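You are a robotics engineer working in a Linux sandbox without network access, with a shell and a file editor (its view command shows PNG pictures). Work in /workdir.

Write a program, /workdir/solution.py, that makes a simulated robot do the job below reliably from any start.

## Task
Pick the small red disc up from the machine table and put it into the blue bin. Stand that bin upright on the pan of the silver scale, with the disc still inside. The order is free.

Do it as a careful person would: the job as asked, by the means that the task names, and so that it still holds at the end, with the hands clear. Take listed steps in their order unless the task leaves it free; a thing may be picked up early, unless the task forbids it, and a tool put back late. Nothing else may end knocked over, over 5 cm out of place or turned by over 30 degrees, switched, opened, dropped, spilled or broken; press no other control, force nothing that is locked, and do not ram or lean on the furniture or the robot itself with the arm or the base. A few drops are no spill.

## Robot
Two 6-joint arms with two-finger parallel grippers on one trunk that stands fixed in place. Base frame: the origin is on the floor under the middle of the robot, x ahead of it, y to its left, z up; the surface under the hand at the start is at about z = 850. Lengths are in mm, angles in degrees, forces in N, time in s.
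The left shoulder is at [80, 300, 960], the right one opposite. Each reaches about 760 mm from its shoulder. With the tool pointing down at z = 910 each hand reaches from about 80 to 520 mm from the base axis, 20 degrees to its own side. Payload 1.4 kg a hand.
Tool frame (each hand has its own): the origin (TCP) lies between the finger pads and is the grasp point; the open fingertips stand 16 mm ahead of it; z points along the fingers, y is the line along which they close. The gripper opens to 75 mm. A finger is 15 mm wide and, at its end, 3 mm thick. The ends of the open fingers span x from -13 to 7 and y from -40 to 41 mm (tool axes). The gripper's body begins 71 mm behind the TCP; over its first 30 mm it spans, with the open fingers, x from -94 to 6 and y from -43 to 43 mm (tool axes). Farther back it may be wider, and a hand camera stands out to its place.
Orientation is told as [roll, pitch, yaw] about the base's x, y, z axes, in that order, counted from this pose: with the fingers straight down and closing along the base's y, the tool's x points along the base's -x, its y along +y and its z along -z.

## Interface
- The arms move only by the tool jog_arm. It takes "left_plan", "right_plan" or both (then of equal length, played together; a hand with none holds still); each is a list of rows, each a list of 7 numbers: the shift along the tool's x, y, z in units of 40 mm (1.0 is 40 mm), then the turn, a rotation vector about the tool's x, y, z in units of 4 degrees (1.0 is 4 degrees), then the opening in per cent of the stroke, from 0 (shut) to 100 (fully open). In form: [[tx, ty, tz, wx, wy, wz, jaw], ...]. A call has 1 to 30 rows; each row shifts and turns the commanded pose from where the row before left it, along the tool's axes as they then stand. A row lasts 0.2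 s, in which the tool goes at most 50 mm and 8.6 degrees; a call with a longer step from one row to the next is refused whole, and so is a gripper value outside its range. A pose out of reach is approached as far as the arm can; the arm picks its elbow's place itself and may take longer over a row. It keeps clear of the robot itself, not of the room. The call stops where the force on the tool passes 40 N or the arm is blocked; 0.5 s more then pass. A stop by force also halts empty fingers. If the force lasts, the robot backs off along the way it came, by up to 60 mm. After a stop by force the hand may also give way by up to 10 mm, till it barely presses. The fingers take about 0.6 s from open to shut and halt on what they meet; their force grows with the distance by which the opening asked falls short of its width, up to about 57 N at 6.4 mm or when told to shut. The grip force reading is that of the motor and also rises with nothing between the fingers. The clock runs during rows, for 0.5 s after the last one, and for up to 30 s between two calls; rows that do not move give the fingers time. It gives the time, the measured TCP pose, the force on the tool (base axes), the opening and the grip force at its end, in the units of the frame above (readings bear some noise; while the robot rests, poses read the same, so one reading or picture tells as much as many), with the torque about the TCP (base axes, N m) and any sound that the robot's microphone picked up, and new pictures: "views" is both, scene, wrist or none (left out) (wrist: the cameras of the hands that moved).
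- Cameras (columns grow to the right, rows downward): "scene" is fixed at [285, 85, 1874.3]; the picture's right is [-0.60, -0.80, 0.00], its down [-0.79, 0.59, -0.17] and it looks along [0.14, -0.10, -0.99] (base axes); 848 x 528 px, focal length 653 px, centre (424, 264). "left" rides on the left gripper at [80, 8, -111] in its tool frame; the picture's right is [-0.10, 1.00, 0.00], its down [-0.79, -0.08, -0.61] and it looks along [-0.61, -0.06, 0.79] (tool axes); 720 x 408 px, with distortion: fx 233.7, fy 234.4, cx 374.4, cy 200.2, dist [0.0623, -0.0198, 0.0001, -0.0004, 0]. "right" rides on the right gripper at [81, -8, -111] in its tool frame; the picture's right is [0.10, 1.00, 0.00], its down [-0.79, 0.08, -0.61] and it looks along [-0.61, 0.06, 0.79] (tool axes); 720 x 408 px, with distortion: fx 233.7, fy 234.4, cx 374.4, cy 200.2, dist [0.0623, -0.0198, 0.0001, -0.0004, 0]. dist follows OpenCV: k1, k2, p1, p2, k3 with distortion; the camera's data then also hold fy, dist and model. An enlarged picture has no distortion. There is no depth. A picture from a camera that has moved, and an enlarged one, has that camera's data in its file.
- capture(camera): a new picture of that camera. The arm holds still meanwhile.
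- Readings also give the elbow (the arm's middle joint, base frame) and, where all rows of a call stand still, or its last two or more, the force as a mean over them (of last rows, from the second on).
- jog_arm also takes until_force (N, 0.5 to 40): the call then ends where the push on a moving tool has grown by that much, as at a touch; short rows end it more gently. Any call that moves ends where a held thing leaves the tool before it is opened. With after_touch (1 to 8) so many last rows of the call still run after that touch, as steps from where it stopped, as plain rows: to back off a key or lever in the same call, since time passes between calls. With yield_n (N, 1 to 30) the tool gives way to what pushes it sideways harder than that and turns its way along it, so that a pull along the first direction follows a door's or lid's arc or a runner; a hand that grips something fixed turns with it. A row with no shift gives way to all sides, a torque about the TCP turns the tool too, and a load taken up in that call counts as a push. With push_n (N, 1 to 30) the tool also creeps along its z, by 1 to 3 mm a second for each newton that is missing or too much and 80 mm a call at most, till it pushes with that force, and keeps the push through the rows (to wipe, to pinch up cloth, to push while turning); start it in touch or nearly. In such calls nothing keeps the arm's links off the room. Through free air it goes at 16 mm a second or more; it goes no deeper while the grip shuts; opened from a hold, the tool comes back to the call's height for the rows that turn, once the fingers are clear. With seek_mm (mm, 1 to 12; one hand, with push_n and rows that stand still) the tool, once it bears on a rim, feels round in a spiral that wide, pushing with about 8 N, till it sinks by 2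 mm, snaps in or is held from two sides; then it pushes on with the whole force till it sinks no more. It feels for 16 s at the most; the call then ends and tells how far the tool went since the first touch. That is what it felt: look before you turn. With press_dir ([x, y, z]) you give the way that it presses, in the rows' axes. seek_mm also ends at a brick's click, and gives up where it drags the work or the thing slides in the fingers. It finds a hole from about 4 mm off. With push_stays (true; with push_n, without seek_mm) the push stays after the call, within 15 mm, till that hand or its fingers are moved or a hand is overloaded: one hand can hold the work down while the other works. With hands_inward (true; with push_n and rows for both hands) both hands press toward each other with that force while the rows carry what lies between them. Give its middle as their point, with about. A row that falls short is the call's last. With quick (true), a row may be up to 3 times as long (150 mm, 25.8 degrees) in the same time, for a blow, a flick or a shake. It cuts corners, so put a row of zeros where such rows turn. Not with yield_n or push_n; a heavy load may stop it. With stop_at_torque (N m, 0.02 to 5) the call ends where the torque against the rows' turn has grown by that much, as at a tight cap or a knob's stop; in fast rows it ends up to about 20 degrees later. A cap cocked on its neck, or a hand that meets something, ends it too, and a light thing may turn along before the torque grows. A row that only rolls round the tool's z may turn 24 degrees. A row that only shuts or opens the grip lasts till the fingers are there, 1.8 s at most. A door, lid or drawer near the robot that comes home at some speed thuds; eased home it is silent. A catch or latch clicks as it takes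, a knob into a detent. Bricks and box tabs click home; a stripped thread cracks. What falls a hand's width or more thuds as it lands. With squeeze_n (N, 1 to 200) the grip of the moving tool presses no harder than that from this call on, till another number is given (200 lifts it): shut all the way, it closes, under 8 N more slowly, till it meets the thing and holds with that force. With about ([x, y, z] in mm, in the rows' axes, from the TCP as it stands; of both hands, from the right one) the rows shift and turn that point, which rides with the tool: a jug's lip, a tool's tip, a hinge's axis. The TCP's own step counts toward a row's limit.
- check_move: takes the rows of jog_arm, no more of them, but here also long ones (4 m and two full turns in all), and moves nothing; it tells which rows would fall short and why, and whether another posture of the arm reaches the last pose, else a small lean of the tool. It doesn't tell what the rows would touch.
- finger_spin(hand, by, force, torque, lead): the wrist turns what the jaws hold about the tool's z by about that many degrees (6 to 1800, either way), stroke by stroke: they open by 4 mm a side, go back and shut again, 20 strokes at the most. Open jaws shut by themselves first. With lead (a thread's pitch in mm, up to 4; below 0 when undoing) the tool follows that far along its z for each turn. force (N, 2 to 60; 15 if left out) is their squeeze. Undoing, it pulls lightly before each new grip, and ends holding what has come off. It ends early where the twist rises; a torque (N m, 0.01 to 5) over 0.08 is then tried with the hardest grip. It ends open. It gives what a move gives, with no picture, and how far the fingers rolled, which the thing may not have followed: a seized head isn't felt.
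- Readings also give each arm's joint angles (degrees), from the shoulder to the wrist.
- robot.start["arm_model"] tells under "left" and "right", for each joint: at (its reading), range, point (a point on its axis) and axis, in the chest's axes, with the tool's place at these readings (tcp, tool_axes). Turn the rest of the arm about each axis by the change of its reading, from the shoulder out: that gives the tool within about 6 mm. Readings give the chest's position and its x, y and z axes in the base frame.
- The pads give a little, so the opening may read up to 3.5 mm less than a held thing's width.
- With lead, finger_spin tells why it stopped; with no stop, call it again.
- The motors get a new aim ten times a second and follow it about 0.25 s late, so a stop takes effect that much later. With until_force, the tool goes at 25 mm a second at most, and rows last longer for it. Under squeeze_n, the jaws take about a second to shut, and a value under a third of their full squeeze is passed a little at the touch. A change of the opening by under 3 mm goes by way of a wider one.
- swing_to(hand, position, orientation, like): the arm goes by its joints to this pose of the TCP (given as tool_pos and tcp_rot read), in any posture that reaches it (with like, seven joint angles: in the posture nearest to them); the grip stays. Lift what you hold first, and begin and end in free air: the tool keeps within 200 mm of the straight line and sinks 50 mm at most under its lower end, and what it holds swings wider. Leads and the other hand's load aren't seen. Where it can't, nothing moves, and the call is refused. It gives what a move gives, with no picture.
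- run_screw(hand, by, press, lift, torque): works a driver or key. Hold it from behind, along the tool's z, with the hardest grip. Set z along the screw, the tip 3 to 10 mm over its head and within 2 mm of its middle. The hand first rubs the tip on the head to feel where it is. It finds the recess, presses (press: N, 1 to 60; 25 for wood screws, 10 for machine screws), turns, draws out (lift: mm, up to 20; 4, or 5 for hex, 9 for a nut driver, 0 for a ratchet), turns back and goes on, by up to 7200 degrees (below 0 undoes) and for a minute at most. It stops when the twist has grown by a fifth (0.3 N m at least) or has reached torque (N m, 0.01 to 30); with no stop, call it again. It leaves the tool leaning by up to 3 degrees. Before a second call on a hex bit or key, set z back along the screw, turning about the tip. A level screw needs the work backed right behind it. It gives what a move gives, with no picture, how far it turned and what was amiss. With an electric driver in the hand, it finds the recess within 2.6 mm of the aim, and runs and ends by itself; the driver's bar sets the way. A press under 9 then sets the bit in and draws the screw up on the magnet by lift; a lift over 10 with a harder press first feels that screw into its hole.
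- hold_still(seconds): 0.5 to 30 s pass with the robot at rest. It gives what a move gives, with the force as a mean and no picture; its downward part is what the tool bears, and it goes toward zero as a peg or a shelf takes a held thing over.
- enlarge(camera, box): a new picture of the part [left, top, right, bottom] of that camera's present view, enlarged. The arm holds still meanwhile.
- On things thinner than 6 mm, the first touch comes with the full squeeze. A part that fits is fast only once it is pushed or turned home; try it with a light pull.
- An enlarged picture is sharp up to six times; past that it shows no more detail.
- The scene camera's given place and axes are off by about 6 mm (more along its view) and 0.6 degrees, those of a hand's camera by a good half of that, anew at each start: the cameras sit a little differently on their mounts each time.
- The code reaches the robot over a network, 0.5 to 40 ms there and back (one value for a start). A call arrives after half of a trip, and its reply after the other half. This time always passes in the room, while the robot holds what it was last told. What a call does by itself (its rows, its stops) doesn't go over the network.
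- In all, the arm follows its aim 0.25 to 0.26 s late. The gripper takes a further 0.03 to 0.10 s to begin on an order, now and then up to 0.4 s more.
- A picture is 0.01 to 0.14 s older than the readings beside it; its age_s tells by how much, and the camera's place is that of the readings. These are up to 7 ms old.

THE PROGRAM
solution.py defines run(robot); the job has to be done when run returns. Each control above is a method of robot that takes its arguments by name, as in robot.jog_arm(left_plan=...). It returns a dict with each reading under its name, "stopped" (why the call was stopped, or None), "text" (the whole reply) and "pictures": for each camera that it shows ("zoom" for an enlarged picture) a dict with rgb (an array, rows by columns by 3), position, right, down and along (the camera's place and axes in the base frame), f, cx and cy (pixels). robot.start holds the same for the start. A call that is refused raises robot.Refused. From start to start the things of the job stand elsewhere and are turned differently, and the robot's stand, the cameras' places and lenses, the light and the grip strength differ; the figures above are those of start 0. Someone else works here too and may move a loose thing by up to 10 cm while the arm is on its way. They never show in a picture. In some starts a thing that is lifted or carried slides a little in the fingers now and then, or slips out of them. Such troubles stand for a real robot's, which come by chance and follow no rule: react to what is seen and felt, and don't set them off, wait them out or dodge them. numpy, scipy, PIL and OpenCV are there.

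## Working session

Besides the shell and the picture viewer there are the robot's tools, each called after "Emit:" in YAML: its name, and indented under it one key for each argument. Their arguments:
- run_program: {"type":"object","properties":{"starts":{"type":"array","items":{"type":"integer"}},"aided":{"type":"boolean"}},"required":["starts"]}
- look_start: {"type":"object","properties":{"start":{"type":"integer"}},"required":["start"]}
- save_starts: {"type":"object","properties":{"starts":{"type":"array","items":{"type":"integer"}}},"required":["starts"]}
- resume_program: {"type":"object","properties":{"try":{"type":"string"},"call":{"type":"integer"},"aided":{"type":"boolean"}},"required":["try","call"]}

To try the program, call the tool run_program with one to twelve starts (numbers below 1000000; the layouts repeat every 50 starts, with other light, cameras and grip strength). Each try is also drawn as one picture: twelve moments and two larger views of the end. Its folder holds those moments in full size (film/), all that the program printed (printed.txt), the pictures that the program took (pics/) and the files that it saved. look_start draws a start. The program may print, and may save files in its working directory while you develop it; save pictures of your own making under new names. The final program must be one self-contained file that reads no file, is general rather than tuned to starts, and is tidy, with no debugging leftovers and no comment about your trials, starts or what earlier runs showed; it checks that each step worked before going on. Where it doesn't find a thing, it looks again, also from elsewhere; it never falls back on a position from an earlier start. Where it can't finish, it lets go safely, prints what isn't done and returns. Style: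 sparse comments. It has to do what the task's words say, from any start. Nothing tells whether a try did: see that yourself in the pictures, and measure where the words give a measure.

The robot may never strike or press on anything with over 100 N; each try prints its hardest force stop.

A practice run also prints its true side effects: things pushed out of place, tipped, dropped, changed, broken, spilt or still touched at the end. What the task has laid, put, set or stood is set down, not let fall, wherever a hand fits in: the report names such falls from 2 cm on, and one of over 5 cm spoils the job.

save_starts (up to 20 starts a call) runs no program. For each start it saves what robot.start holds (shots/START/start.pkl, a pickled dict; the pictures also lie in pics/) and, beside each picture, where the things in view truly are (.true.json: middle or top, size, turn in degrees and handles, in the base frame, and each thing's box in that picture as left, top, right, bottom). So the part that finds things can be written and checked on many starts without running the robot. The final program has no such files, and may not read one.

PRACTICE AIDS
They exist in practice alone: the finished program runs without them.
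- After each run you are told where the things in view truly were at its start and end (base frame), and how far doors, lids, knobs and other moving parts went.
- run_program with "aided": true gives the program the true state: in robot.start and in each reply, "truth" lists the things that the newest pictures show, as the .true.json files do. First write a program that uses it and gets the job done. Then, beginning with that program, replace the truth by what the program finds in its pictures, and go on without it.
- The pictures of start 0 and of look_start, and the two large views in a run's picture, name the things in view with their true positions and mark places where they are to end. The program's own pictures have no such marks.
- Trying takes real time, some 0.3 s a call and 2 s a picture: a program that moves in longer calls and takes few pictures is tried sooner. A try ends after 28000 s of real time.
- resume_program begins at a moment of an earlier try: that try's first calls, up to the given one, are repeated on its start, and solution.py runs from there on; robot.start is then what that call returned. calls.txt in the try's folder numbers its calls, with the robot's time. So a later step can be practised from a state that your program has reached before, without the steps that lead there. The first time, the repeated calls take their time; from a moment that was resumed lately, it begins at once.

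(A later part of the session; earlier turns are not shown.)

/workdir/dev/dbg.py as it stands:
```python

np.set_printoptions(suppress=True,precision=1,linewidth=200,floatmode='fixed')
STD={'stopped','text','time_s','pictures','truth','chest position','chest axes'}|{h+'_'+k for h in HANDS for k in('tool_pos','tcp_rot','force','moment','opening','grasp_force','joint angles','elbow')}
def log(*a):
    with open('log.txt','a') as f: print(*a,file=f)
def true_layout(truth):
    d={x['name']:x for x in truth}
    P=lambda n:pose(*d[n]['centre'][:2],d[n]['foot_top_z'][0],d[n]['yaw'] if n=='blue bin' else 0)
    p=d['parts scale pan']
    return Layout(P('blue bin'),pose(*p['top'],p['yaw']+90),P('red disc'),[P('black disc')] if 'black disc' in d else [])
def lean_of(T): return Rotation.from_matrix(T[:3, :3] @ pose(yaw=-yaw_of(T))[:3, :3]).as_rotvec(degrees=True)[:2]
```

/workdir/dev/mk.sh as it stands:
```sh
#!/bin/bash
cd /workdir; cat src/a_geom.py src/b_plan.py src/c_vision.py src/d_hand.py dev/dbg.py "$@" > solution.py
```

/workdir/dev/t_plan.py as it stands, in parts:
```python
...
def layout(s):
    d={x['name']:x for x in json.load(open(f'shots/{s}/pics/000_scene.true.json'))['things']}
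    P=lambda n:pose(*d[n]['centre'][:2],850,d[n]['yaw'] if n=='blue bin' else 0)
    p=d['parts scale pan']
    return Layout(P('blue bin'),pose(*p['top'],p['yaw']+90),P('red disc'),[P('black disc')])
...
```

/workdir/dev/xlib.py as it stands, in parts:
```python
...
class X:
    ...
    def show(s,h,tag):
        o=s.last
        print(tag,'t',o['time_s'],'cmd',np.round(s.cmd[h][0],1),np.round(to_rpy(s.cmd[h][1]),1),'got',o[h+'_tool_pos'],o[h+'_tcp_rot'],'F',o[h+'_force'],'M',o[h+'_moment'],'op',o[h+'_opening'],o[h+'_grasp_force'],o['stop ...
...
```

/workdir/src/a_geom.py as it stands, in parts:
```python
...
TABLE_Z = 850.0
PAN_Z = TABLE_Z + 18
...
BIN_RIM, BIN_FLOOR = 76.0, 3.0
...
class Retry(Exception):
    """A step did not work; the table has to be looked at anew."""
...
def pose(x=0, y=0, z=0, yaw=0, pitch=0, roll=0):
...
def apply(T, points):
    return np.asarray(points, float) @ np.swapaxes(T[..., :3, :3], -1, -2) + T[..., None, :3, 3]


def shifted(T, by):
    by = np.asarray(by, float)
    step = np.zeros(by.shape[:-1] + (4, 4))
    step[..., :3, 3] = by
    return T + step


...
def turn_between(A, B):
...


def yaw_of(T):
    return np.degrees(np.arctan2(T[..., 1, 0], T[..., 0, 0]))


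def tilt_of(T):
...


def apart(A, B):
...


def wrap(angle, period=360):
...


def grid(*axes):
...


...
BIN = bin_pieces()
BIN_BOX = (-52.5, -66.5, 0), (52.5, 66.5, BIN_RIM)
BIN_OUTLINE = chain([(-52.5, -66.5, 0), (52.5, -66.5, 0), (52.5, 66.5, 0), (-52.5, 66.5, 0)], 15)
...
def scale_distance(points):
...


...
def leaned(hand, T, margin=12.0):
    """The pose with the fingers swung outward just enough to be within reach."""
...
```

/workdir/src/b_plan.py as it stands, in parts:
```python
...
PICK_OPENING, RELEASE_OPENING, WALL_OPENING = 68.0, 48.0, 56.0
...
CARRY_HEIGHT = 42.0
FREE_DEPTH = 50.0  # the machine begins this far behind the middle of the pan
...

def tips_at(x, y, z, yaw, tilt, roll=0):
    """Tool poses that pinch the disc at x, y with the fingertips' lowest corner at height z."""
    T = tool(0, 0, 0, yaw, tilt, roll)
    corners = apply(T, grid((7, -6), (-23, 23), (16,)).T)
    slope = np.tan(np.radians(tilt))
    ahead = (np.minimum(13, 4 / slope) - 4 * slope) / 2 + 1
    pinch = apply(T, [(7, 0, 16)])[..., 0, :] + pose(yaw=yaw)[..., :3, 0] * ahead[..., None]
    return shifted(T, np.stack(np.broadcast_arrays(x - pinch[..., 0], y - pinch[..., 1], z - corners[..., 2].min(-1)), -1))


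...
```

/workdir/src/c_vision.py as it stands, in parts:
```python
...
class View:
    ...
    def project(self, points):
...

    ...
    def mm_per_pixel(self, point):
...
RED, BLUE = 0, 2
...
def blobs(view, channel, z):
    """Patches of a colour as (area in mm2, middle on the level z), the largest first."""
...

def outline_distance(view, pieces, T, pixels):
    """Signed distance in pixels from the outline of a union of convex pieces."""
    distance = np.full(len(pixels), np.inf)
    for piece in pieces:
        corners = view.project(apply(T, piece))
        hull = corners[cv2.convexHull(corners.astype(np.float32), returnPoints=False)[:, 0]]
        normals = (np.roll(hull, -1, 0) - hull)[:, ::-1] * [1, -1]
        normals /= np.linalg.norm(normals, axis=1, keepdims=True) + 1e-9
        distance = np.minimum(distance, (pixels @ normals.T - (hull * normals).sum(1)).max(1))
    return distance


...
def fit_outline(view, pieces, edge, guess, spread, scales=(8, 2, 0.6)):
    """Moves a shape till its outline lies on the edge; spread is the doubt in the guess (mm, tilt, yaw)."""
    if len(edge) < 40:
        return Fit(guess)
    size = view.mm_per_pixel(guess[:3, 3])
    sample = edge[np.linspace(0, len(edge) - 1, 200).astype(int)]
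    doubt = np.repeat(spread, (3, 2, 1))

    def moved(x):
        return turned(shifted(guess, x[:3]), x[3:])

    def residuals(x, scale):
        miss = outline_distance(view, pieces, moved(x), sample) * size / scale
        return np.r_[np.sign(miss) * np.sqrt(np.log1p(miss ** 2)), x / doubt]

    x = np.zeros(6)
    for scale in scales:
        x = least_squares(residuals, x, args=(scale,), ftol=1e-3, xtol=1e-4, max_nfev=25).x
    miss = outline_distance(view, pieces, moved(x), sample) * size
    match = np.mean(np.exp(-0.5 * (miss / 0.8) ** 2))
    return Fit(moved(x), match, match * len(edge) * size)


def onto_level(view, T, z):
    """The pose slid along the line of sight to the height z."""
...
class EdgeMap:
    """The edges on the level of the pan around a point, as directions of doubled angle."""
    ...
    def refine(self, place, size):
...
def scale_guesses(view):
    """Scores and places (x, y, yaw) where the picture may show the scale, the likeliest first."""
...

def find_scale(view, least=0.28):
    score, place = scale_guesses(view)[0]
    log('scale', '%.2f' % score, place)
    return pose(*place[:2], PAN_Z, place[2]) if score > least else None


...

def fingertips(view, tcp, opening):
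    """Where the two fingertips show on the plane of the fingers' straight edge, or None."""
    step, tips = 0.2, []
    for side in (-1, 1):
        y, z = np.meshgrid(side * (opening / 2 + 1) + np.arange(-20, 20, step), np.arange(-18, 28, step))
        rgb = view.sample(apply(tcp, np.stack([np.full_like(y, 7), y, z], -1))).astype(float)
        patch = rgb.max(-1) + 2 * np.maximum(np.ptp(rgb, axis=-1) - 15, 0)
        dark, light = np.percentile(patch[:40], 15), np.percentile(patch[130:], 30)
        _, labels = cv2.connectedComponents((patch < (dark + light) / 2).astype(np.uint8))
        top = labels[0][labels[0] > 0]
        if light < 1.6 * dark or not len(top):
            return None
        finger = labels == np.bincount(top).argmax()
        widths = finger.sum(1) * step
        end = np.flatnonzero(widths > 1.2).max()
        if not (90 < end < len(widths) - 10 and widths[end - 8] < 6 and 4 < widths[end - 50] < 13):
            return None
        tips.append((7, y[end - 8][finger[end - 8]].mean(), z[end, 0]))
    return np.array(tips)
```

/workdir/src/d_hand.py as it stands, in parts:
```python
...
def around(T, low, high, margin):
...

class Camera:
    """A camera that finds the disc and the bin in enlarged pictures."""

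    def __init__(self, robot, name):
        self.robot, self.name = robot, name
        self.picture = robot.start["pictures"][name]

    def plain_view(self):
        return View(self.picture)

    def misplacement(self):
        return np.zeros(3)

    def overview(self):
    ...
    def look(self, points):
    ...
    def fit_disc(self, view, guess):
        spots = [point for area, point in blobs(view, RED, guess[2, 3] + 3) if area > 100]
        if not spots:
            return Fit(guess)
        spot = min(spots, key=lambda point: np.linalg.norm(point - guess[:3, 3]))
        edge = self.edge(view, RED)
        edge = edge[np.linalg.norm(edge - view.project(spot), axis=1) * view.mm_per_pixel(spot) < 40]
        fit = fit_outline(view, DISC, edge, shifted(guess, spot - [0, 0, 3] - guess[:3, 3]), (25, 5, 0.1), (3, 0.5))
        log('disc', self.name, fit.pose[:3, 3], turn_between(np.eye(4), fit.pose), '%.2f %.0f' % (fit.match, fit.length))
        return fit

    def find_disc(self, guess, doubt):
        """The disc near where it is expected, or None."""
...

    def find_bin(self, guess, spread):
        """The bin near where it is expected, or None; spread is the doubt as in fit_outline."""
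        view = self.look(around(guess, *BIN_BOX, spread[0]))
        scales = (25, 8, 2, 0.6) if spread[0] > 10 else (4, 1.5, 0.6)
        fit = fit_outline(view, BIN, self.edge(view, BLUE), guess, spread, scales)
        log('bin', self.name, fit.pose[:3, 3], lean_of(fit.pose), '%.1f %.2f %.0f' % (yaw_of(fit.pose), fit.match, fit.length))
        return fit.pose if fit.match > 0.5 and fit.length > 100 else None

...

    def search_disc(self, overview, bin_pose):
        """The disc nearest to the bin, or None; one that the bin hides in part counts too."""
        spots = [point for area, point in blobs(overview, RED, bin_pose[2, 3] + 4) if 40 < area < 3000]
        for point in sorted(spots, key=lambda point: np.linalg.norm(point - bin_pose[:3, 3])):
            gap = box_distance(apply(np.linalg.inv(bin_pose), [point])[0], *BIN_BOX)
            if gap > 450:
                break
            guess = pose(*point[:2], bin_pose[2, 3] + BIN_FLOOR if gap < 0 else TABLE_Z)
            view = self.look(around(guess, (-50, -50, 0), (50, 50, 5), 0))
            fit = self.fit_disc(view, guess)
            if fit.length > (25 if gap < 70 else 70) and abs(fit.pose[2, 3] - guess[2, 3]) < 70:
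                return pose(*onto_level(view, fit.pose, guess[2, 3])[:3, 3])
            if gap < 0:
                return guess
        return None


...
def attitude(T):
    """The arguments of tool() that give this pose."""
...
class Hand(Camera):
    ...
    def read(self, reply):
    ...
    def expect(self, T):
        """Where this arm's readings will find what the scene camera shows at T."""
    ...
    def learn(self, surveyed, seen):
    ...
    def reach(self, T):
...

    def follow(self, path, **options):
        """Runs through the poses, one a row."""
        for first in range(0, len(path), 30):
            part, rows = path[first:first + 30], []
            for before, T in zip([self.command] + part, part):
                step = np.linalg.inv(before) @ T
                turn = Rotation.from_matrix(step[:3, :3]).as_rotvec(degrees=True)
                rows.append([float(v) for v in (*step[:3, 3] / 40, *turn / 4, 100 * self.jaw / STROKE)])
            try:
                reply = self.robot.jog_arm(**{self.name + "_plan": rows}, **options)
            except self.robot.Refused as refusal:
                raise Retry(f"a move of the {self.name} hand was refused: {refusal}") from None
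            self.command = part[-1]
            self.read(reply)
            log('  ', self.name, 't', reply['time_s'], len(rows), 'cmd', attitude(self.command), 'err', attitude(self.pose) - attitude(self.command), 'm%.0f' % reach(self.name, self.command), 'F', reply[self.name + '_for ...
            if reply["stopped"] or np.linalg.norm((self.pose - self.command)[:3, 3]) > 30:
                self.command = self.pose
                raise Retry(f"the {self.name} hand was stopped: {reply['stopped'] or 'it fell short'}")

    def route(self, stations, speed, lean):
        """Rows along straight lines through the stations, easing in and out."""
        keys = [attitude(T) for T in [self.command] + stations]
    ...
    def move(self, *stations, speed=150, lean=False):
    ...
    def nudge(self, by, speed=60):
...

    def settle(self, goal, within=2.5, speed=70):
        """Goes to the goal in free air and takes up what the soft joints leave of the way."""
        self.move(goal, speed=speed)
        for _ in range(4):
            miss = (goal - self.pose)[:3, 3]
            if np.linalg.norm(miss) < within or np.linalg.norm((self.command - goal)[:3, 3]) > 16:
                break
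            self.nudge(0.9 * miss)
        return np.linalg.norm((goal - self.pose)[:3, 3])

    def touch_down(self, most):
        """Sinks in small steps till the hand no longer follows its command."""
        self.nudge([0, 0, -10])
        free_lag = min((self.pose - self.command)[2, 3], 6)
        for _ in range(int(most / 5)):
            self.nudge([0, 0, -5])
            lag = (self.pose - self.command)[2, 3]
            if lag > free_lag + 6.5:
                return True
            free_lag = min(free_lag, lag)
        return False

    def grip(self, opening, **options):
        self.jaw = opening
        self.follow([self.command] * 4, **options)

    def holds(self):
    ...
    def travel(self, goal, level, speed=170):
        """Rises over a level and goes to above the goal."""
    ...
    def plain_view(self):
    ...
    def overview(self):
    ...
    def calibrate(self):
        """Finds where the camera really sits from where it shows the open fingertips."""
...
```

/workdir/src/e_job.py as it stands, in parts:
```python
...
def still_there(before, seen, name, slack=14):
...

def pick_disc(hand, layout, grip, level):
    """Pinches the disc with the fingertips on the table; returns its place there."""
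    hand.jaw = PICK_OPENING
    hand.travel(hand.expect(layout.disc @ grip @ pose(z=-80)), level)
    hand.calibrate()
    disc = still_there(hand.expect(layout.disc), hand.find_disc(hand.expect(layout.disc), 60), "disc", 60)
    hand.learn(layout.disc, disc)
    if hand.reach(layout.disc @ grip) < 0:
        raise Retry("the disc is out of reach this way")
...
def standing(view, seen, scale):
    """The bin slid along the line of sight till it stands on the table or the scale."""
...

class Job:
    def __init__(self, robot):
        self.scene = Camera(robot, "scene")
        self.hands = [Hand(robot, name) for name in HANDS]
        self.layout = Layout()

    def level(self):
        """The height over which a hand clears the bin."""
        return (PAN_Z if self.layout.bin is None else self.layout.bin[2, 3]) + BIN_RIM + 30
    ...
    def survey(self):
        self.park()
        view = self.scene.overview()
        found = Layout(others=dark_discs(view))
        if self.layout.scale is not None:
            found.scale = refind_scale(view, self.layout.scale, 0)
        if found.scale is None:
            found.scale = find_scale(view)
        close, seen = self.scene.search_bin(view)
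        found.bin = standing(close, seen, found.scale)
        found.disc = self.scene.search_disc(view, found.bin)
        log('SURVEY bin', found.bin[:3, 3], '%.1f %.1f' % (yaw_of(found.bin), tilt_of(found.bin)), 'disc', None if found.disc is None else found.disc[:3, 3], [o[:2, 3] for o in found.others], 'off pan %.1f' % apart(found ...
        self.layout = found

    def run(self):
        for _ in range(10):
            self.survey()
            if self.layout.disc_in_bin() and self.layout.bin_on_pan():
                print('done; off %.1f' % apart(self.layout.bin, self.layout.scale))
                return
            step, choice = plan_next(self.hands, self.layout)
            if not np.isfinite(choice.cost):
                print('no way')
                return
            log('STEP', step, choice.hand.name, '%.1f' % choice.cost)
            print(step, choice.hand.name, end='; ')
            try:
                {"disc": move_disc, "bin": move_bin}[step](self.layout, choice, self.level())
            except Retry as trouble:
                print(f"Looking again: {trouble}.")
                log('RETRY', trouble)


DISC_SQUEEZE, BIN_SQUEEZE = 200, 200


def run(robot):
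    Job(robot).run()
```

```bash
cd /workdir; python - <<'E'
import re
def sub(path,old,new,cnt=1):
    s=open(path).read(); assert s.count(old)>=1,(path,old); open(path,'w').write(s.replace(old,new) if cnt==0 else s.replace(old,new,cnt))
V='src/c_vision.py'; H='src/d_hand.py'; J='src/e_job.py'; G='src/a_geom.py'; P='src/b_plan.py'
sub(V,'''spread is the doubt in the guess (mm, tilt, yaw)."""''','''spread is the doubt in the guess (xy, z, tilt, yaw)."""''')
sub(V,"np.repeat(spread, (3, 2, 1))","np.repeat(spread, (2, 1, 2, 1))")
s=open(V).read()
a=s.index('def find_scale'); b=s.index('def fingertips')
s=s[:a]+'''def find_scale(view, last=None):
    """The scale's pose, or None; where it was last seen, less of it needs to show."""
    fits = [fit for fit in scale_guesses(view)[:1] if fit[0] > 0.28]
    if last is not None:
        fit = EdgeMap(view, last[:3, 3], (190, 190), 2.0, 1.2).refine(np.append(last[:2, 3], yaw_of(last)), 2)
        fits += [fit] * bool(fit[0] > 0.15)
    log('scale', [('%.2f' % score, place) for score, place in fits])
    if not fits:
        return None
    x, y, yaw = max(fits, key=lambda fit: fit[0])[1]
    return pose(x, y, PAN_Z, yaw)


'''+s[b:]
s=s.replace('''def outline_distance(''','''def convex_part(edge, within):
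    """The points that lie near the convex hull of them all."""
    if len(edge) < 3:
        return edge
    hull = cv2.convexHull(edge.astype(np.float32))
    return edge[np.array([cv2.pointPolygonTest(hull, point, True) for point in edge.tolist()]) < within]


def outline_distance(''')
open(V,'w').write(s)

sub(H,'''        edge = edge[np.linalg.norm(edge - view.project(spot), axis=1) * view.mm_per_pixel(spot) < 40]
''','''        size = view.mm_per_pixel(spot)
        edge = convex_part(edge[np.linalg.norm(edge - view.project(spot), axis=1) * size < 40], 0.4 / size)
''')
sub(H,"(25, 5, 0.1), (3, 0.5))","(25, 25, 5, 0.1), (3, 0.5))")
s=open(H).read()
a=s.index('    def find_bin'); b=s.index('    def search_disc')
s=s[:a]+'''    def find_bin(self, guess, doubt):
        """The bin near where it is expected, or None."""
        view = self.look(around(guess, *BIN_BOX, doubt))
        edge = self.edge(view, BLUE)
        rough = fit_outline(view, BIN, edge, guess, (doubt, doubt, doubt / 4, doubt / 4), (doubt, 4))
        fit = fit_outline(view, BIN, edge, rough.pose, (8, 8, 3, 3), (1.5, 0.6))
        keep(view, edge, fit)
        log('bin', self.name, fit.pose[:3, 3], lean_of(fit.pose), '%.1f %.2f %.0f' % (yaw_of(fit.pose), fit.match, fit.length))
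        return fit.pose if fit.match > 0.45 and fit.length > 100 else None

    def search_bin(self, overview, scale):
        """The bin, anywhere in the picture and turned any way, or None."""
        for area, point in blobs(overview, BLUE, TABLE_Z + 42):
            if not 4000 < area < 40000:
                continue
            middle = pose(*point[:2], TABLE_Z)
            view = self.look(around(middle, (-90, -90, 0), (90, 90, BIN_RIM), 15))
            edge = self.edge(view, BLUE)
            fits = [fit_outline(view, BIN, edge, middle @ pose(yaw=yaw), (15, 15, 2, 30), (8, 2)) for yaw in range(0, 360, 45)]
            likeliest = sorted(fits, key=lambda fit: -fit.match)[:3]
            fits = [fit_outline(view, BIN, edge, fit.pose @ pose(yaw=flip), (15, 15, 5, 5), (4, 1.5, 0.6))
                    for fit in likeliest for flip in (0, 180)]
            fit = max(fits, key=lambda fit: fit.match)
            log('search', self.name, fit.pose[:3, 3], lean_of(fit.pose), ['%.0f %.2f' % (yaw_of(f.pose), f.match) for f in fits], '%.0f' % fit.length)
            if fit.match > 0.6 and fit.length > 150:
                return standing(view, edge, fit.pose, scale)
        return None

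'''+s[b:]
s=s.replace('''class Camera:''','''def standing(view, edge, seen, scale):
    """The bin that is seen, put down on the table, on the scale or leaning on the scale's edge."""
    feet = grid((-45, -20, 0, 20, 45), (-43, -15, 8, 30, 59), (0,)).T
    seen = onto_level(view, seen, (TABLE_Z + PAN_Z) / 2)
    on_scale = scale_distance(apply(np.linalg.inv(scale) @ seen, feet) * [1, 1, 0]) <= 0
    if on_scale.any() and on_scale.mean() < 0.6 and tilt_of(seen) > 6:
        gaps = apply(seen, feet)[:, 2] - np.where(on_scale, PAN_Z, TABLE_Z)
        return onto_level(view, seen, seen[2, 3] - gaps.min())
    upright = onto_level(view, pose(*seen[:3, 3], yaw_of(seen)), PAN_Z if on_scale.mean() > 0.5 else TABLE_Z)
    fit = fit_outline(view, BIN, edge, upright, (15, 0.01, 0.01, 5), (3, 0.8))
    log('   upright %.2f' % fit.match)
    return fit.pose


class Camera:''')
a=s.index('    def settle'); b=s.index('    def grip')
s=s[:a]+'''    def settle(self, goal, within=2.5, speed=70):
        """Goes to the goal in free air and takes up what the soft joints leave of the way."""
        self.move(goal, speed=speed)
        return self.trim(goal, within)

    def trim(self, goal, within):
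        """Returns the distance that is left; within may differ along x, y and z."""
        for _ in range(4):
            miss = (goal - self.pose)[:3, 3]
            if np.linalg.norm(miss / within) < 1 or np.linalg.norm((self.command - goal)[:3, 3]) > 16:
                break
            self.nudge(0.9 * miss)
        return np.linalg.norm((goal - self.pose)[:3, 3])

    def touch_down(self, height):
        """Sinks till the hand no longer follows its command, which should be near this height."""
        self.nudge([0, 0, min(height - self.command[2, 3], 0)], speed=40)
        while self.pose[2, 3] > height - 25:
            lag = (self.pose - self.command)[2, 3]
            if lag > (11 if self.pose[2, 3] < height + 7 else 18):
                return
            self.nudge([0, 0, -5])
        raise Retry("there is nothing to set down on")

'''+s[b:]
s=s.replace('''                raise Retry(f"the {self.name} hand was stopped: {reply['stopped'] or 'it fell short'}")
''','''                raise Retry(f"the {self.name} hand was stopped: {reply['stopped'] or 'it fell short'}")
            if self.jaw == 0 and not self.holds():
                raise Retry(f"the {self.name} hand holds nothing")
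''')
s=s.replace('''    def grip(self, opening, **options):
        self.jaw = opening
        self.follow([self.command] * 4, **options)''','''    def grip(self, opening):
        self.jaw = opening
        self.follow([self.command] * 4)''').replace("def follow(self, path, **options)","def follow(self, path)").replace('''_plan": rows}, **options)''','''_plan": rows})''')
s=s.replace('''    def misplacement(self):
        return np.zeros(3) if''','''    def lens(self):
        return self.plain_view().origin + self.misplacement()

    def misplacement(self):
        return np.zeros(3) if''')
open(H,'w').write(s)

sub(P,'''def tips_at(''','''def pad_zone(tilt):
    """From where to where the fingertips can pinch the disc's rim, counted ahead of their lowest corner."""
    slope = np.tan(np.radians(tilt))
    return 1 - 4 * slope, 1 + np.minimum(13, 4 / slope)


def tips_at(''')
sub(P,'''    slope = np.tan(np.radians(tilt))
    ahead = (np.minimum(13, 4 / slope) - 4 * slope) / 2 + 1
''','''    ahead = np.mean(pad_zone(tilt), 0)
''')
s=open(J).read()
a=s.index('def pick_disc'); b=s.index('class Job')
s=s[:a]+'''def land_beside(hand, disc, grip):
    """Sets the open fingertips on the table on either side of the disc."""
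    yaw, tilt = attitude(grip)[3:5]
    allowed = 0.35 * np.ptp(pad_zone(tilt)), 7.0
    drift = np.zeros(3)
    for _ in range(4):
        hand.settle(shifted(disc @ pose(z=10) @ grip, -drift), (3, 3, 6))
        disc = shifted(disc, (still_there(disc, hand.find_disc(disc, 20), "disc") - disc)[:3, 3])
        hand.trim(shifted(disc @ pose(z=10) @ grip, -drift), (2, 2, 7))
        hand.touch_down((disc @ grip)[2, 3])
        seen = still_there(disc, hand.find_disc(disc, 20), "disc")[:3, 3]
        between = (hand.pose - disc @ grip + disc)[:3, 3] - [0, 0, 1]
        sight = seen - hand.lens()
        miss = between - hand.lens() - sight * (between - hand.lens())[2] / sight[2]
        log('   MISS', (miss @ pose(yaw=yaw)[:3, :3])[:2], 'z %.1f' % (between[2] - seen[2]), 'tilt %.0f' % tilt)
        if between[2] - seen[2] < 4 and (abs(miss @ pose(yaw=yaw)[:3, :2]) < allowed).all():
            return
        drift += 0.6 * miss
        hand.move(disc @ pose(z=30) @ grip, speed=70)
    raise Retry("the fingertips did not come down beside the disc")


def pick_disc(hand, layout, grip, level):
    hand.jaw = PICK_OPENING
    disc = hand.expect(layout.disc)
    hand.travel(disc @ grip @ pose(z=-80), level)
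    hand.calibrate()
    disc = still_there(disc, hand.find_disc(disc, 60), "disc", 60)
    hand.learn(layout.disc, disc)
    if hand.reach(layout.disc @ grip) < 0:
        raise Retry("the disc is out of reach this way")
    hand.move(leaned(hand.name, disc @ grip @ pose(z=-36), 3), speed=80)
    hand.calibrate()
    land_beside(hand, still_there(disc, hand.find_disc(disc, 25), "disc", 20), grip)
    hand.grip(0)
    if not 35.5 < hand.opening < 43:
        raise Retry("the fingers missed the disc")


def put_disc_in(hand, layout, release, level):
    """Lowers the held disc to the floor of the bin, watching the walls on the way."""
    def station(height):
        return leaned(hand.name, bin_pose @ pose(z=height) @ release, 2)

    bin_pose = hand.expect(layout.bin)
    hand.travel(bin_pose @ release, level)
    bin_pose = still_there(bin_pose, hand.find_bin(bin_pose, 28), "bin", 60)
    hand.learn(layout.bin, bin_pose)
    if hand.reach(layout.bin @ release) < -3:
        raise Retry("the bin's floor is out of reach this way")
    for height in (BIN_RIM, 40, 18):
        hand.settle(station(height), (2.5, 2.5, 8))
        bin_pose = still_there(bin_pose, hand.find_bin(bin_pose, 10), "bin")
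    miss = hand.settle(station(0), (3, 3, 2.5))
    log('   RELEASE miss %.1f' % miss, (np.linalg.inv(bin_pose) @ hand.pose - release)[:3, 3])
    if miss > 10:
        raise Retry("the hand does not get down into the bin")
    hand.grip(RELEASE_OPENING)
    hand.move(station(45), station(BIN_RIM + 10), speed=70)


def move_disc(layout, choice, level):
    hand = choice.hand
    pick_disc(hand, layout, choice.grip, level)
    home = hand.pose
    try:
        hand.nudge([0, 0, 30])
        put_disc_in(hand, layout, choice.goal, level)
    except Retry:
        if hand.holds():
            hand.travel(home, level)
            hand.move(shifted(home, [0, 0, 20]), speed=80, lean=True)
            hand.touch_down(home[2, 3])
        raise


def take_bin(hand, layout, choice, level):
    """Pinches a wall of the bin; returns the bin's pose in the hand."""
    hand.jaw = WALL_OPENING
    bin_pose = hand.expect(layout.bin)
    hand.travel(bin_pose @ choice.grip @ pose(z=-60), level)
    hand.calibrate()
    bin_pose = still_there(bin_pose, hand.find_bin(bin_pose, 28), "bin", 60)
    hand.learn(layout.bin, bin_pose)
    if min(hand.reach(place @ choice.grip) for place in (layout.bin, choice.goal)) < -3:
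        raise Retry("the bin is out of reach this way")
    for back in (38, 0):
        hand.settle(bin_pose @ choice.grip @ pose(z=-back), (4, 4, 8))
        hand.calibrate()
        bin_pose = still_there(bin_pose, hand.find_bin(bin_pose, 12), "bin", 20)
    miss = hand.trim(bin_pose @ choice.grip, 3)
    log('   TAKE miss %.1f' % miss, (np.linalg.inv(bin_pose) @ hand.pose - choice.grip)[:3, 3])
    if miss > 8:
        raise Retry("the fingers did not get round the bin's wall")
    hand.grip(0)
    if hand.opening > 16:
        raise Retry("the fingers missed the bin's wall")
    return np.linalg.inv(hand.pose) @ bin_pose


def carry_way(start, goal, scale):
    """Places of the carried bin, in short legs that stay clear of the machine."""
    def forward(place):
        depth = apply(np.linalg.inv(scale) @ place, BIN_OUTLINE)[:, 0].max()
        return shifted(place, scale[:3, 0] * min(FREE_DEPTH - 8 - depth, 0))

    corners = [start, goal] if apart(start, goal) < 80 else [start, forward(start), forward(goal), goal]
    way = [np.append(start[:2, 3], yaw_of(start))]
    for corner in corners[1:]:
        step = np.append(corner[:2, 3] - way[-1][:2], wrap(yaw_of(corner) - way[-1][2]))
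        legs = int(np.ceil(np.linalg.norm(step * [1, 1, 1.5]) / 75))
        way += list(way[-1] + np.outer(np.arange(1, legs + 1) / max(legs, 1), step))
    return [pose(x, y, TABLE_Z + CARRY_HEIGHT, yaw) for x, y, yaw in way]


def carry_bin(hand, held, places):
    """Takes the bin through the places and follows how it hangs in the fingers."""
    for place in places:
        hand.settle(hand.expect(place) @ np.linalg.inv(held), (8, 8, 6), speed=90)
        seen = hand.find_bin(hand.pose @ held, 12)
        if seen is None:
            seen = hand.find_bin(hand.pose @ held, 40)
        if seen is None:
            raise Retry("the bin has slipped")
        log('   HELD change', (np.linalg.inv(hand.pose @ held) @ seen)[:3, 3], turn_between(hand.pose @ held, seen))
        held = np.linalg.inv(hand.pose) @ seen
    return held


def set_bin_down(hand, held, place):
    goal = hand.expect(place) @ np.linalg.inv(held)
    hand.settle(shifted(goal, [0, 0, 18]), (3, 3, 7))
    hand.touch_down(goal[2, 3])
    log('   SET', (hand.pose - goal)[:3, 3])


def move_bin(scene, layout, choice, level):
    hand = choice.hand
    held = take_bin(hand, layout, choice, level)
    way = carry_way(layout.bin, choice.goal, layout.scale)
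    try:
        held = carry_bin(hand, held, way)
        scale = find_scale(scene.overview(), layout.scale)
        if scale is not None and apart(scale, layout.scale) > 12:
            set_bin_down(hand, carry_bin(hand, held, way[-2::-1]), layout.bin)
            raise Retry("the scale is no longer where it was")
        set_bin_down(hand, held, choice.goal)
    except Retry:
        if hand.holds():
            hand.touch_down((hand.expect(layout.bin) @ np.linalg.inv(held))[2, 3] + 9)
        raise
    finally:
        hand.grip(WALL_OPENING)
        hand.move(hand.command @ pose(z=-55), speed=70)


# ---------------------------------------------------------------- the job

'''+s[b:]
a=s.index('        if self.layout.scale is not None:'); b=s.index("        found.disc = ")
s=s[:a]+'''        found.scale = find_scale(view, self.layout.scale)
        found.bin = self.scene.search_bin(view, found.scale)
'''+s[b:]
s=s.replace('''                {"disc": move_disc, "bin": move_bin}[step](self.layout, choice, self.level())
''','''                if step == "disc":
                    move_disc(self.layout, choice, self.level())
                else:
                    move_bin(self.scene, self.layout, choice, self.level())
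''').replace('''DISC_SQUEEZE, BIN_SQUEEZE = 200, 200


''','')
open(J,'w').write(s)
s=open('dev/dbg.py').read()
s+='''def keep(view,edge,fit):
    import pickle
    with open('fits.pkl','ab') as f: pickle.dump((view.origin,view.axes,view.f,view.centre,edge[::3].astype(np.float32),fit.pose,fit.match),f)
'''
open('dev/dbg.py','w').write(s)
E
sed -i "s/\[(k, v) for k, v in reply.items() if k not in STD and 'allow' not in k\]/[(k, v) for k, v in reply.items() if k not in STD and 'allow' not in k and 'mean' not in k]/" src/d_hand.py
dev/mk.sh src/e_job.py; python -c "import solution"
```

```text
(no output)
```

Emit:
run_program:
  starts: [0,1,2,3,4,6]
  aided: true

```text
start 0: the program ran to its end; ended at 263 s after 182 calls; force stops 0; side effects: none; picture: runs/011_start0/film.png
truly, at the start (base frame, mm): red disc middle [510.0, 232.0, 852.0], turned 101.0 degrees; blue bin middle [514.0, -27.0, 889.0], turned 23.0 degrees; parts scale pan top [508.0, -235.0, 868.0], turned -90.0 degrees; black disc middle [450.0, 245.0, 852.0], turned -90.0 degrees; parts scale tare button middle [404.0, -290.0, 869.0], slid to -0.0 (shut 0.0, open 2.0); parts scale middle [490.0, -235.0, 859.0], turned -90.0 degrees; top machine drawer middle [429.0, -645.0, 692.0], slid to 0.0 (shut 0.0, open 360.0); first cupboard door middle [309.0, 331.0, 470.0], turned to 0.0 degrees (shut 0.0, open 110.0)
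truly, at the end (base frame, mm): red disc middle [538.0, -236.0, 873.0], turned 91.0 degrees; blue bin middle [515.0, -224.0, 907.0], turned 1.0 degrees; parts scale pan top [508.0, -235.0, 868.0], turned -90.0 degrees; parts scale tare button middle [404.0, -290.0, 869.0], slid to -0.0 (shut 0.0, open 2.0); black disc middle [450.0, 245.0, 852.0], turned -90.0 degrees; parts scale middle [490.0, -235.0, 859.0], turned -90.0 degrees; top machine drawer middle [429.0, -645.0, 692.0], slid to 0.0 (shut 0.0, open 360.0)
truly, parts that move: parts scale tare button slides from 0 (shut) to 2 (open) mm: -0 at the start, -0 to -0 on the way, -0 at the end; top machine drawer slides from 0 (shut) to 360 (open) mm: 0 at the start, 0 to 0 on the way, 0 at the end; first cupboard door turns from 0 (shut) to 110 (open) degrees: 0 at the start, 0 to 0 on the way, 0 at the end; bin drawer slides from 0 (shut) to 170 (open) mm: 0 at the start, 0 to 0 on the way, 0 at the end; second cupboard door turns from 0 (shut) to 110 (open) degrees: 0 at the start, 0 to 0 on the way, 0 at the end
disc left; Looking again: the left hand was stopped: stopped in row 12 (left hand): the held thing left the tool; the commanded pose is now the measured one.
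disc right; Looking again: the bin is no longer where it was.
bin left; disc left; bin right; Looking again: the bin has slipped.
bin right; done; off 11.1

start 1: the program ran to its end; ended at 137 s after 98 calls; force stops 0; side effects: none; picture: runs/011_start1/film.png
truly, at the start (base frame, mm): red disc middle [488.0, 175.0, 852.0], turned 3.0 degrees; blue bin middle [514.0, 30.0, 889.0], turned 51.0 degrees; parts scale pan top [590.0, -160.0, 868.0], turned -90.0 degrees; parts scale tare button middle [486.0, -215.0, 869.0], slid to -0.0 (shut 0.0, open 2.0); black disc middle [532.0, 320.0, 852.0], turned -90.0 degrees; parts scale middle [572.0, -160.0, 859.0], turned -90.0 degrees; first cupboard door middle [309.0, 281.0, 470.0], turned to 0.0 degrees (shut 0.0, open 110.0)
truly, at the end (base frame, mm): red disc middle [599.0, -177.0, 873.0], turned -96.0 degrees; blue bin middle [592.0, -164.0, 907.0], turned 92.0 degrees; parts scale pan top [590.0, -160.0, 868.0], turned -90.0 degrees; black disc middle [532.0, 320.0, 852.0], turned -90.0 degrees; parts scale tare button middle [486.0, -215.0, 869.0], slid to -0.0 (shut 0.0, open 2.0); top machine drawer middle [429.0, -695.0, 692.0], slid to 0.0 (shut 0.0, open 360.0); parts scale middle [572.0, -160.0, 859.0], turned -90.0 degrees
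truly, parts that move: parts scale tare button slides from 0 (shut) to 2 (open) mm: -0 at the start, -0 to -0 on the way, -0 at the end; first cupboard door turns from 0 (shut) to 110 (open) degrees: 0 at the start, 0 to 0 on the way, 0 at the end; bin drawer slides from 0 (shut) to 170 (open) mm: 0 at the start, 0 to 0 on the way, 0 at the end; top machine drawer slides from 0 (shut) to 360 (open) mm: 0 at the start, 0 to 0 on the way, 0 at the end
bin left; disc left; bin right; done; off 5.2

start 2: the program ran to its end; ended at 130 s after 95 calls; force stops 0; side effects: none; picture: runs/011_start2/film.png
truly, at the start (base frame, mm): red disc middle [474.0, 226.0, 852.0], turned -108.0 degrees; blue bin middle [495.0, 102.0, 889.0], turned -101.0 degrees; parts scale pan top [508.0, -161.0, 868.0], turned -90.0 degrees; black disc middle [450.0, 319.0, 852.0], turned -90.0 degrees; parts scale tare button middle [404.0, -216.0, 869.0], slid to -0.0 (shut 0.0, open 2.0); parts scale middle [490.0, -161.0, 859.0], turned -90.0 degrees; second cupboard door middle [309.0, -191.0, 470.0], turned to 0.0 degrees (shut 0.0, open 110.0); first cupboard door middle [309.0, 181.0, 470.0], turned to 0.0 degrees (shut 0.0, open 110.0)
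truly, at the end (base frame, mm): red disc middle [504.0, -180.0, 873.0], turned 91.0 degrees; blue bin middle [511.0, -164.0, 907.0], turned -91.0 degrees; parts scale pan top [508.0, -161.0, 868.0], turned -90.0 degrees; black disc middle [450.0, 319.0, 852.0], turned -90.0 degrees; parts scale tare button middle [404.0, -216.0, 869.0], slid to -0.0 (shut 0.0, open 2.0); parts scale middle [490.0, -161.0, 859.0], turned -90.0 degrees
truly, parts that move: parts scale tare button slides from 0 (shut) to 2 (open) mm: -0 at the start, -0 to -0 on the way, -0 at the end; second cupboard door turns from 0 (shut) to 110 (open) degrees: 0 at the start, 0 to 0 on the way, 0 at the end; first cupboard door turns from 0 (shut) to 110 (open) degrees: 0 at the start, 0 to 0 on the way, 0 at the end; bin drawer slides from 0 (shut) to 170 (open) mm: 0 at the start, 0 to 0 on the way, 0 at the end
disc left; bin right; Looking again: the bin is no longer where it was.
bin right; done; off 2.0

start 3: the program ran to its end; ended at 100 s after 74 calls; force stops 0; side effects: none; picture: runs/011_start3/film.png
truly, at the start (base frame, mm): red disc middle [632.0, 150.0, 852.0], turned -90.0 degrees; blue bin middle [534.0, 4.0, 889.0], turned -1.0 degrees; parts scale pan top [650.0, -210.0, 868.0], turned -90.0 degrees; parts scale tare button middle [546.0, -265.0, 869.0], slid to -0.0 (shut 0.0, open 2.0); black disc middle [592.0, 270.0, 852.0], turned -90.0 degrees; parts scale middle [632.0, -210.0, 859.0], turned -90.0 degrees; first cupboard door middle [309.0, 231.0, 470.0], turned to 0.0 degrees (shut 0.0, open 110.0)
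truly, at the end (base frame, mm): red disc middle [636.0, -212.0, 873.0], turned -162.0 degrees; blue bin middle [652.0, -205.0, 907.0], turned -87.0 degrees; parts scale pan top [650.0, -210.0, 868.0], turned -90.0 degrees; parts scale tare button middle [546.0, -265.0, 869.0], slid to -0.0 (shut 0.0, open 2.0); black disc middle [592.0, 270.0, 852.0], turned -90.0 degrees; parts scale middle [632.0, -210.0, 859.0], turned -90.0 degrees
truly, parts that move: parts scale tare button slides from 0 (shut) to 2 (open) mm: -0 at the start, -0 to -0 on the way, -0 at the end; first cupboard door turns from 0 (shut) to 110 (open) degrees: 0 at the start, 0 to 0 on the way, 0 at the end; bin drawer slides from 0 (shut) to 170 (open) mm: 0 at the start, 0 to 0 on the way, 0 at the end
disc left; bin right; done; off 4.3

start 4: the program ran to its end; ended at 102 s after 72 calls; force stops 0; side effects: none; picture: runs/011_start4/film.png
truly, at the start (base frame, mm): red disc middle [383.0, 121.0, 852.0], turned 56.0 degrees; blue bin middle [500.0, -38.0, 889.0], turned 177.0 degrees; parts scale pan top [508.0, -262.0, 868.0], turned -90.0 degrees; parts scale tare button middle [404.0, -317.0, 869.0], slid to -0.0 (shut 0.0, open 2.0); black disc middle [450.0, 218.0, 852.0], turned -90.0 degrees; parts scale middle [490.0, -262.0, 859.0], turned -90.0 degrees; first cupboard door middle [309.0, 231.0, 470.0], turned to 0.0 degrees (shut 0.0, open 110.0); second cupboard door middle [309.0, -141.0, 470.0], turned to 0.0 degrees (shut 0.0, open 110.0)
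truly, at the end (base frame, mm): red disc middle [512.0, -257.0, 873.0], turned -10.0 degrees; blue bin middle [502.0, -264.0, 907.0], turned 166.0 degrees; parts scale pan top [508.0, -262.0, 868.0], turned -90.0 degrees; parts scale tare button middle [404.0, -317.0, 869.0], slid to -0.0 (shut 0.0, open 2.0); parts scale middle [490.0, -262.0, 859.0], turned -90.0 degrees; black disc middle [450.0, 218.0, 852.0], turned -90.0 degrees
truly, parts that move: parts scale tare button slides from 0 (shut) to 2 (open) mm: -0 at the start, -0 to -0 on the way, -0 at the end; first cupboard door turns from 0 (shut) to 110 (open) degrees: 0 at the start, 0 to 0 on the way, 0 at the end; second cupboard door turns from 0 (shut) to 110 (open) degrees: 0 at the start, 0 to 0 on the way, 0 at the end; bin drawer slides from 0 (shut) to 170 (open) mm: 0 at the start, 0 to 0 on the way, 0 at the end
disc right; bin right; done; off 6.6

start 6: the program ran to its end; ended at 191 s after 119 calls; force stops 0; side effects: none; picture: runs/011_start6/film.png
truly, at the start (base frame, mm): red disc middle [504.0, -38.0, 852.0], turned -8.0 degrees; blue bin middle [435.0, -170.0, 889.0], turned -11.0 degrees; parts scale pan top [508.0, -349.0, 868.0], turned -90.0 degrees; black disc middle [450.0, 131.0, 852.0], turned -90.0 degrees; parts scale middle [490.0, -349.0, 859.0], turned -90.0 degrees; first cupboard door middle [309.0, 231.0, 470.0], turned to 0.0 degrees (shut 0.0, open 110.0); second cupboard door middle [309.0, -141.0, 470.0], turned to 0.0 degrees (shut 0.0, open 110.0)
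truly, at the end (base frame, mm): red disc middle [502.0, -367.0, 873.0], turned -129.0 degrees; blue bin middle [510.0, -357.0, 907.0], turned -91.0 degrees; parts scale pan top [508.0, -349.0, 868.0], turned -90.0 degrees; parts scale tare button middle [404.0, -404.0, 869.0], slid to -0.0 (shut 0.0, open 2.0); parts scale middle [490.0, -349.0, 859.0], turned -90.0 degrees; black disc middle [450.0, 131.0, 852.0], turned -90.0 degrees
truly, parts that move: first cupboard door turns from 0 (shut) to 110 (open) degrees: 0 at the start, 0 to 0 on the way, 0 at the end; second cupboard door turns from 0 (shut) to 110 (open) degrees: 0 at the start, 0 to 0 on the way, 0 at the end; parts scale tare button slides from 0 (shut) to 2 (open) mm: -0 at the start, -0 to -0 on the way, -0 at the end; bin drawer slides from 0 (shut) to 170 (open) mm: 0 at the start, 0 to 0 on the way, 0 at the end
disc right; Looking again: the disc is no longer where it was.
disc right; Looking again: the disc is no longer where it was.
disc right; bin right; Looking again: the bin is no longer where it was.
bin right; Looking again: the bin has slipped.
bin right; done; off 8.3
```

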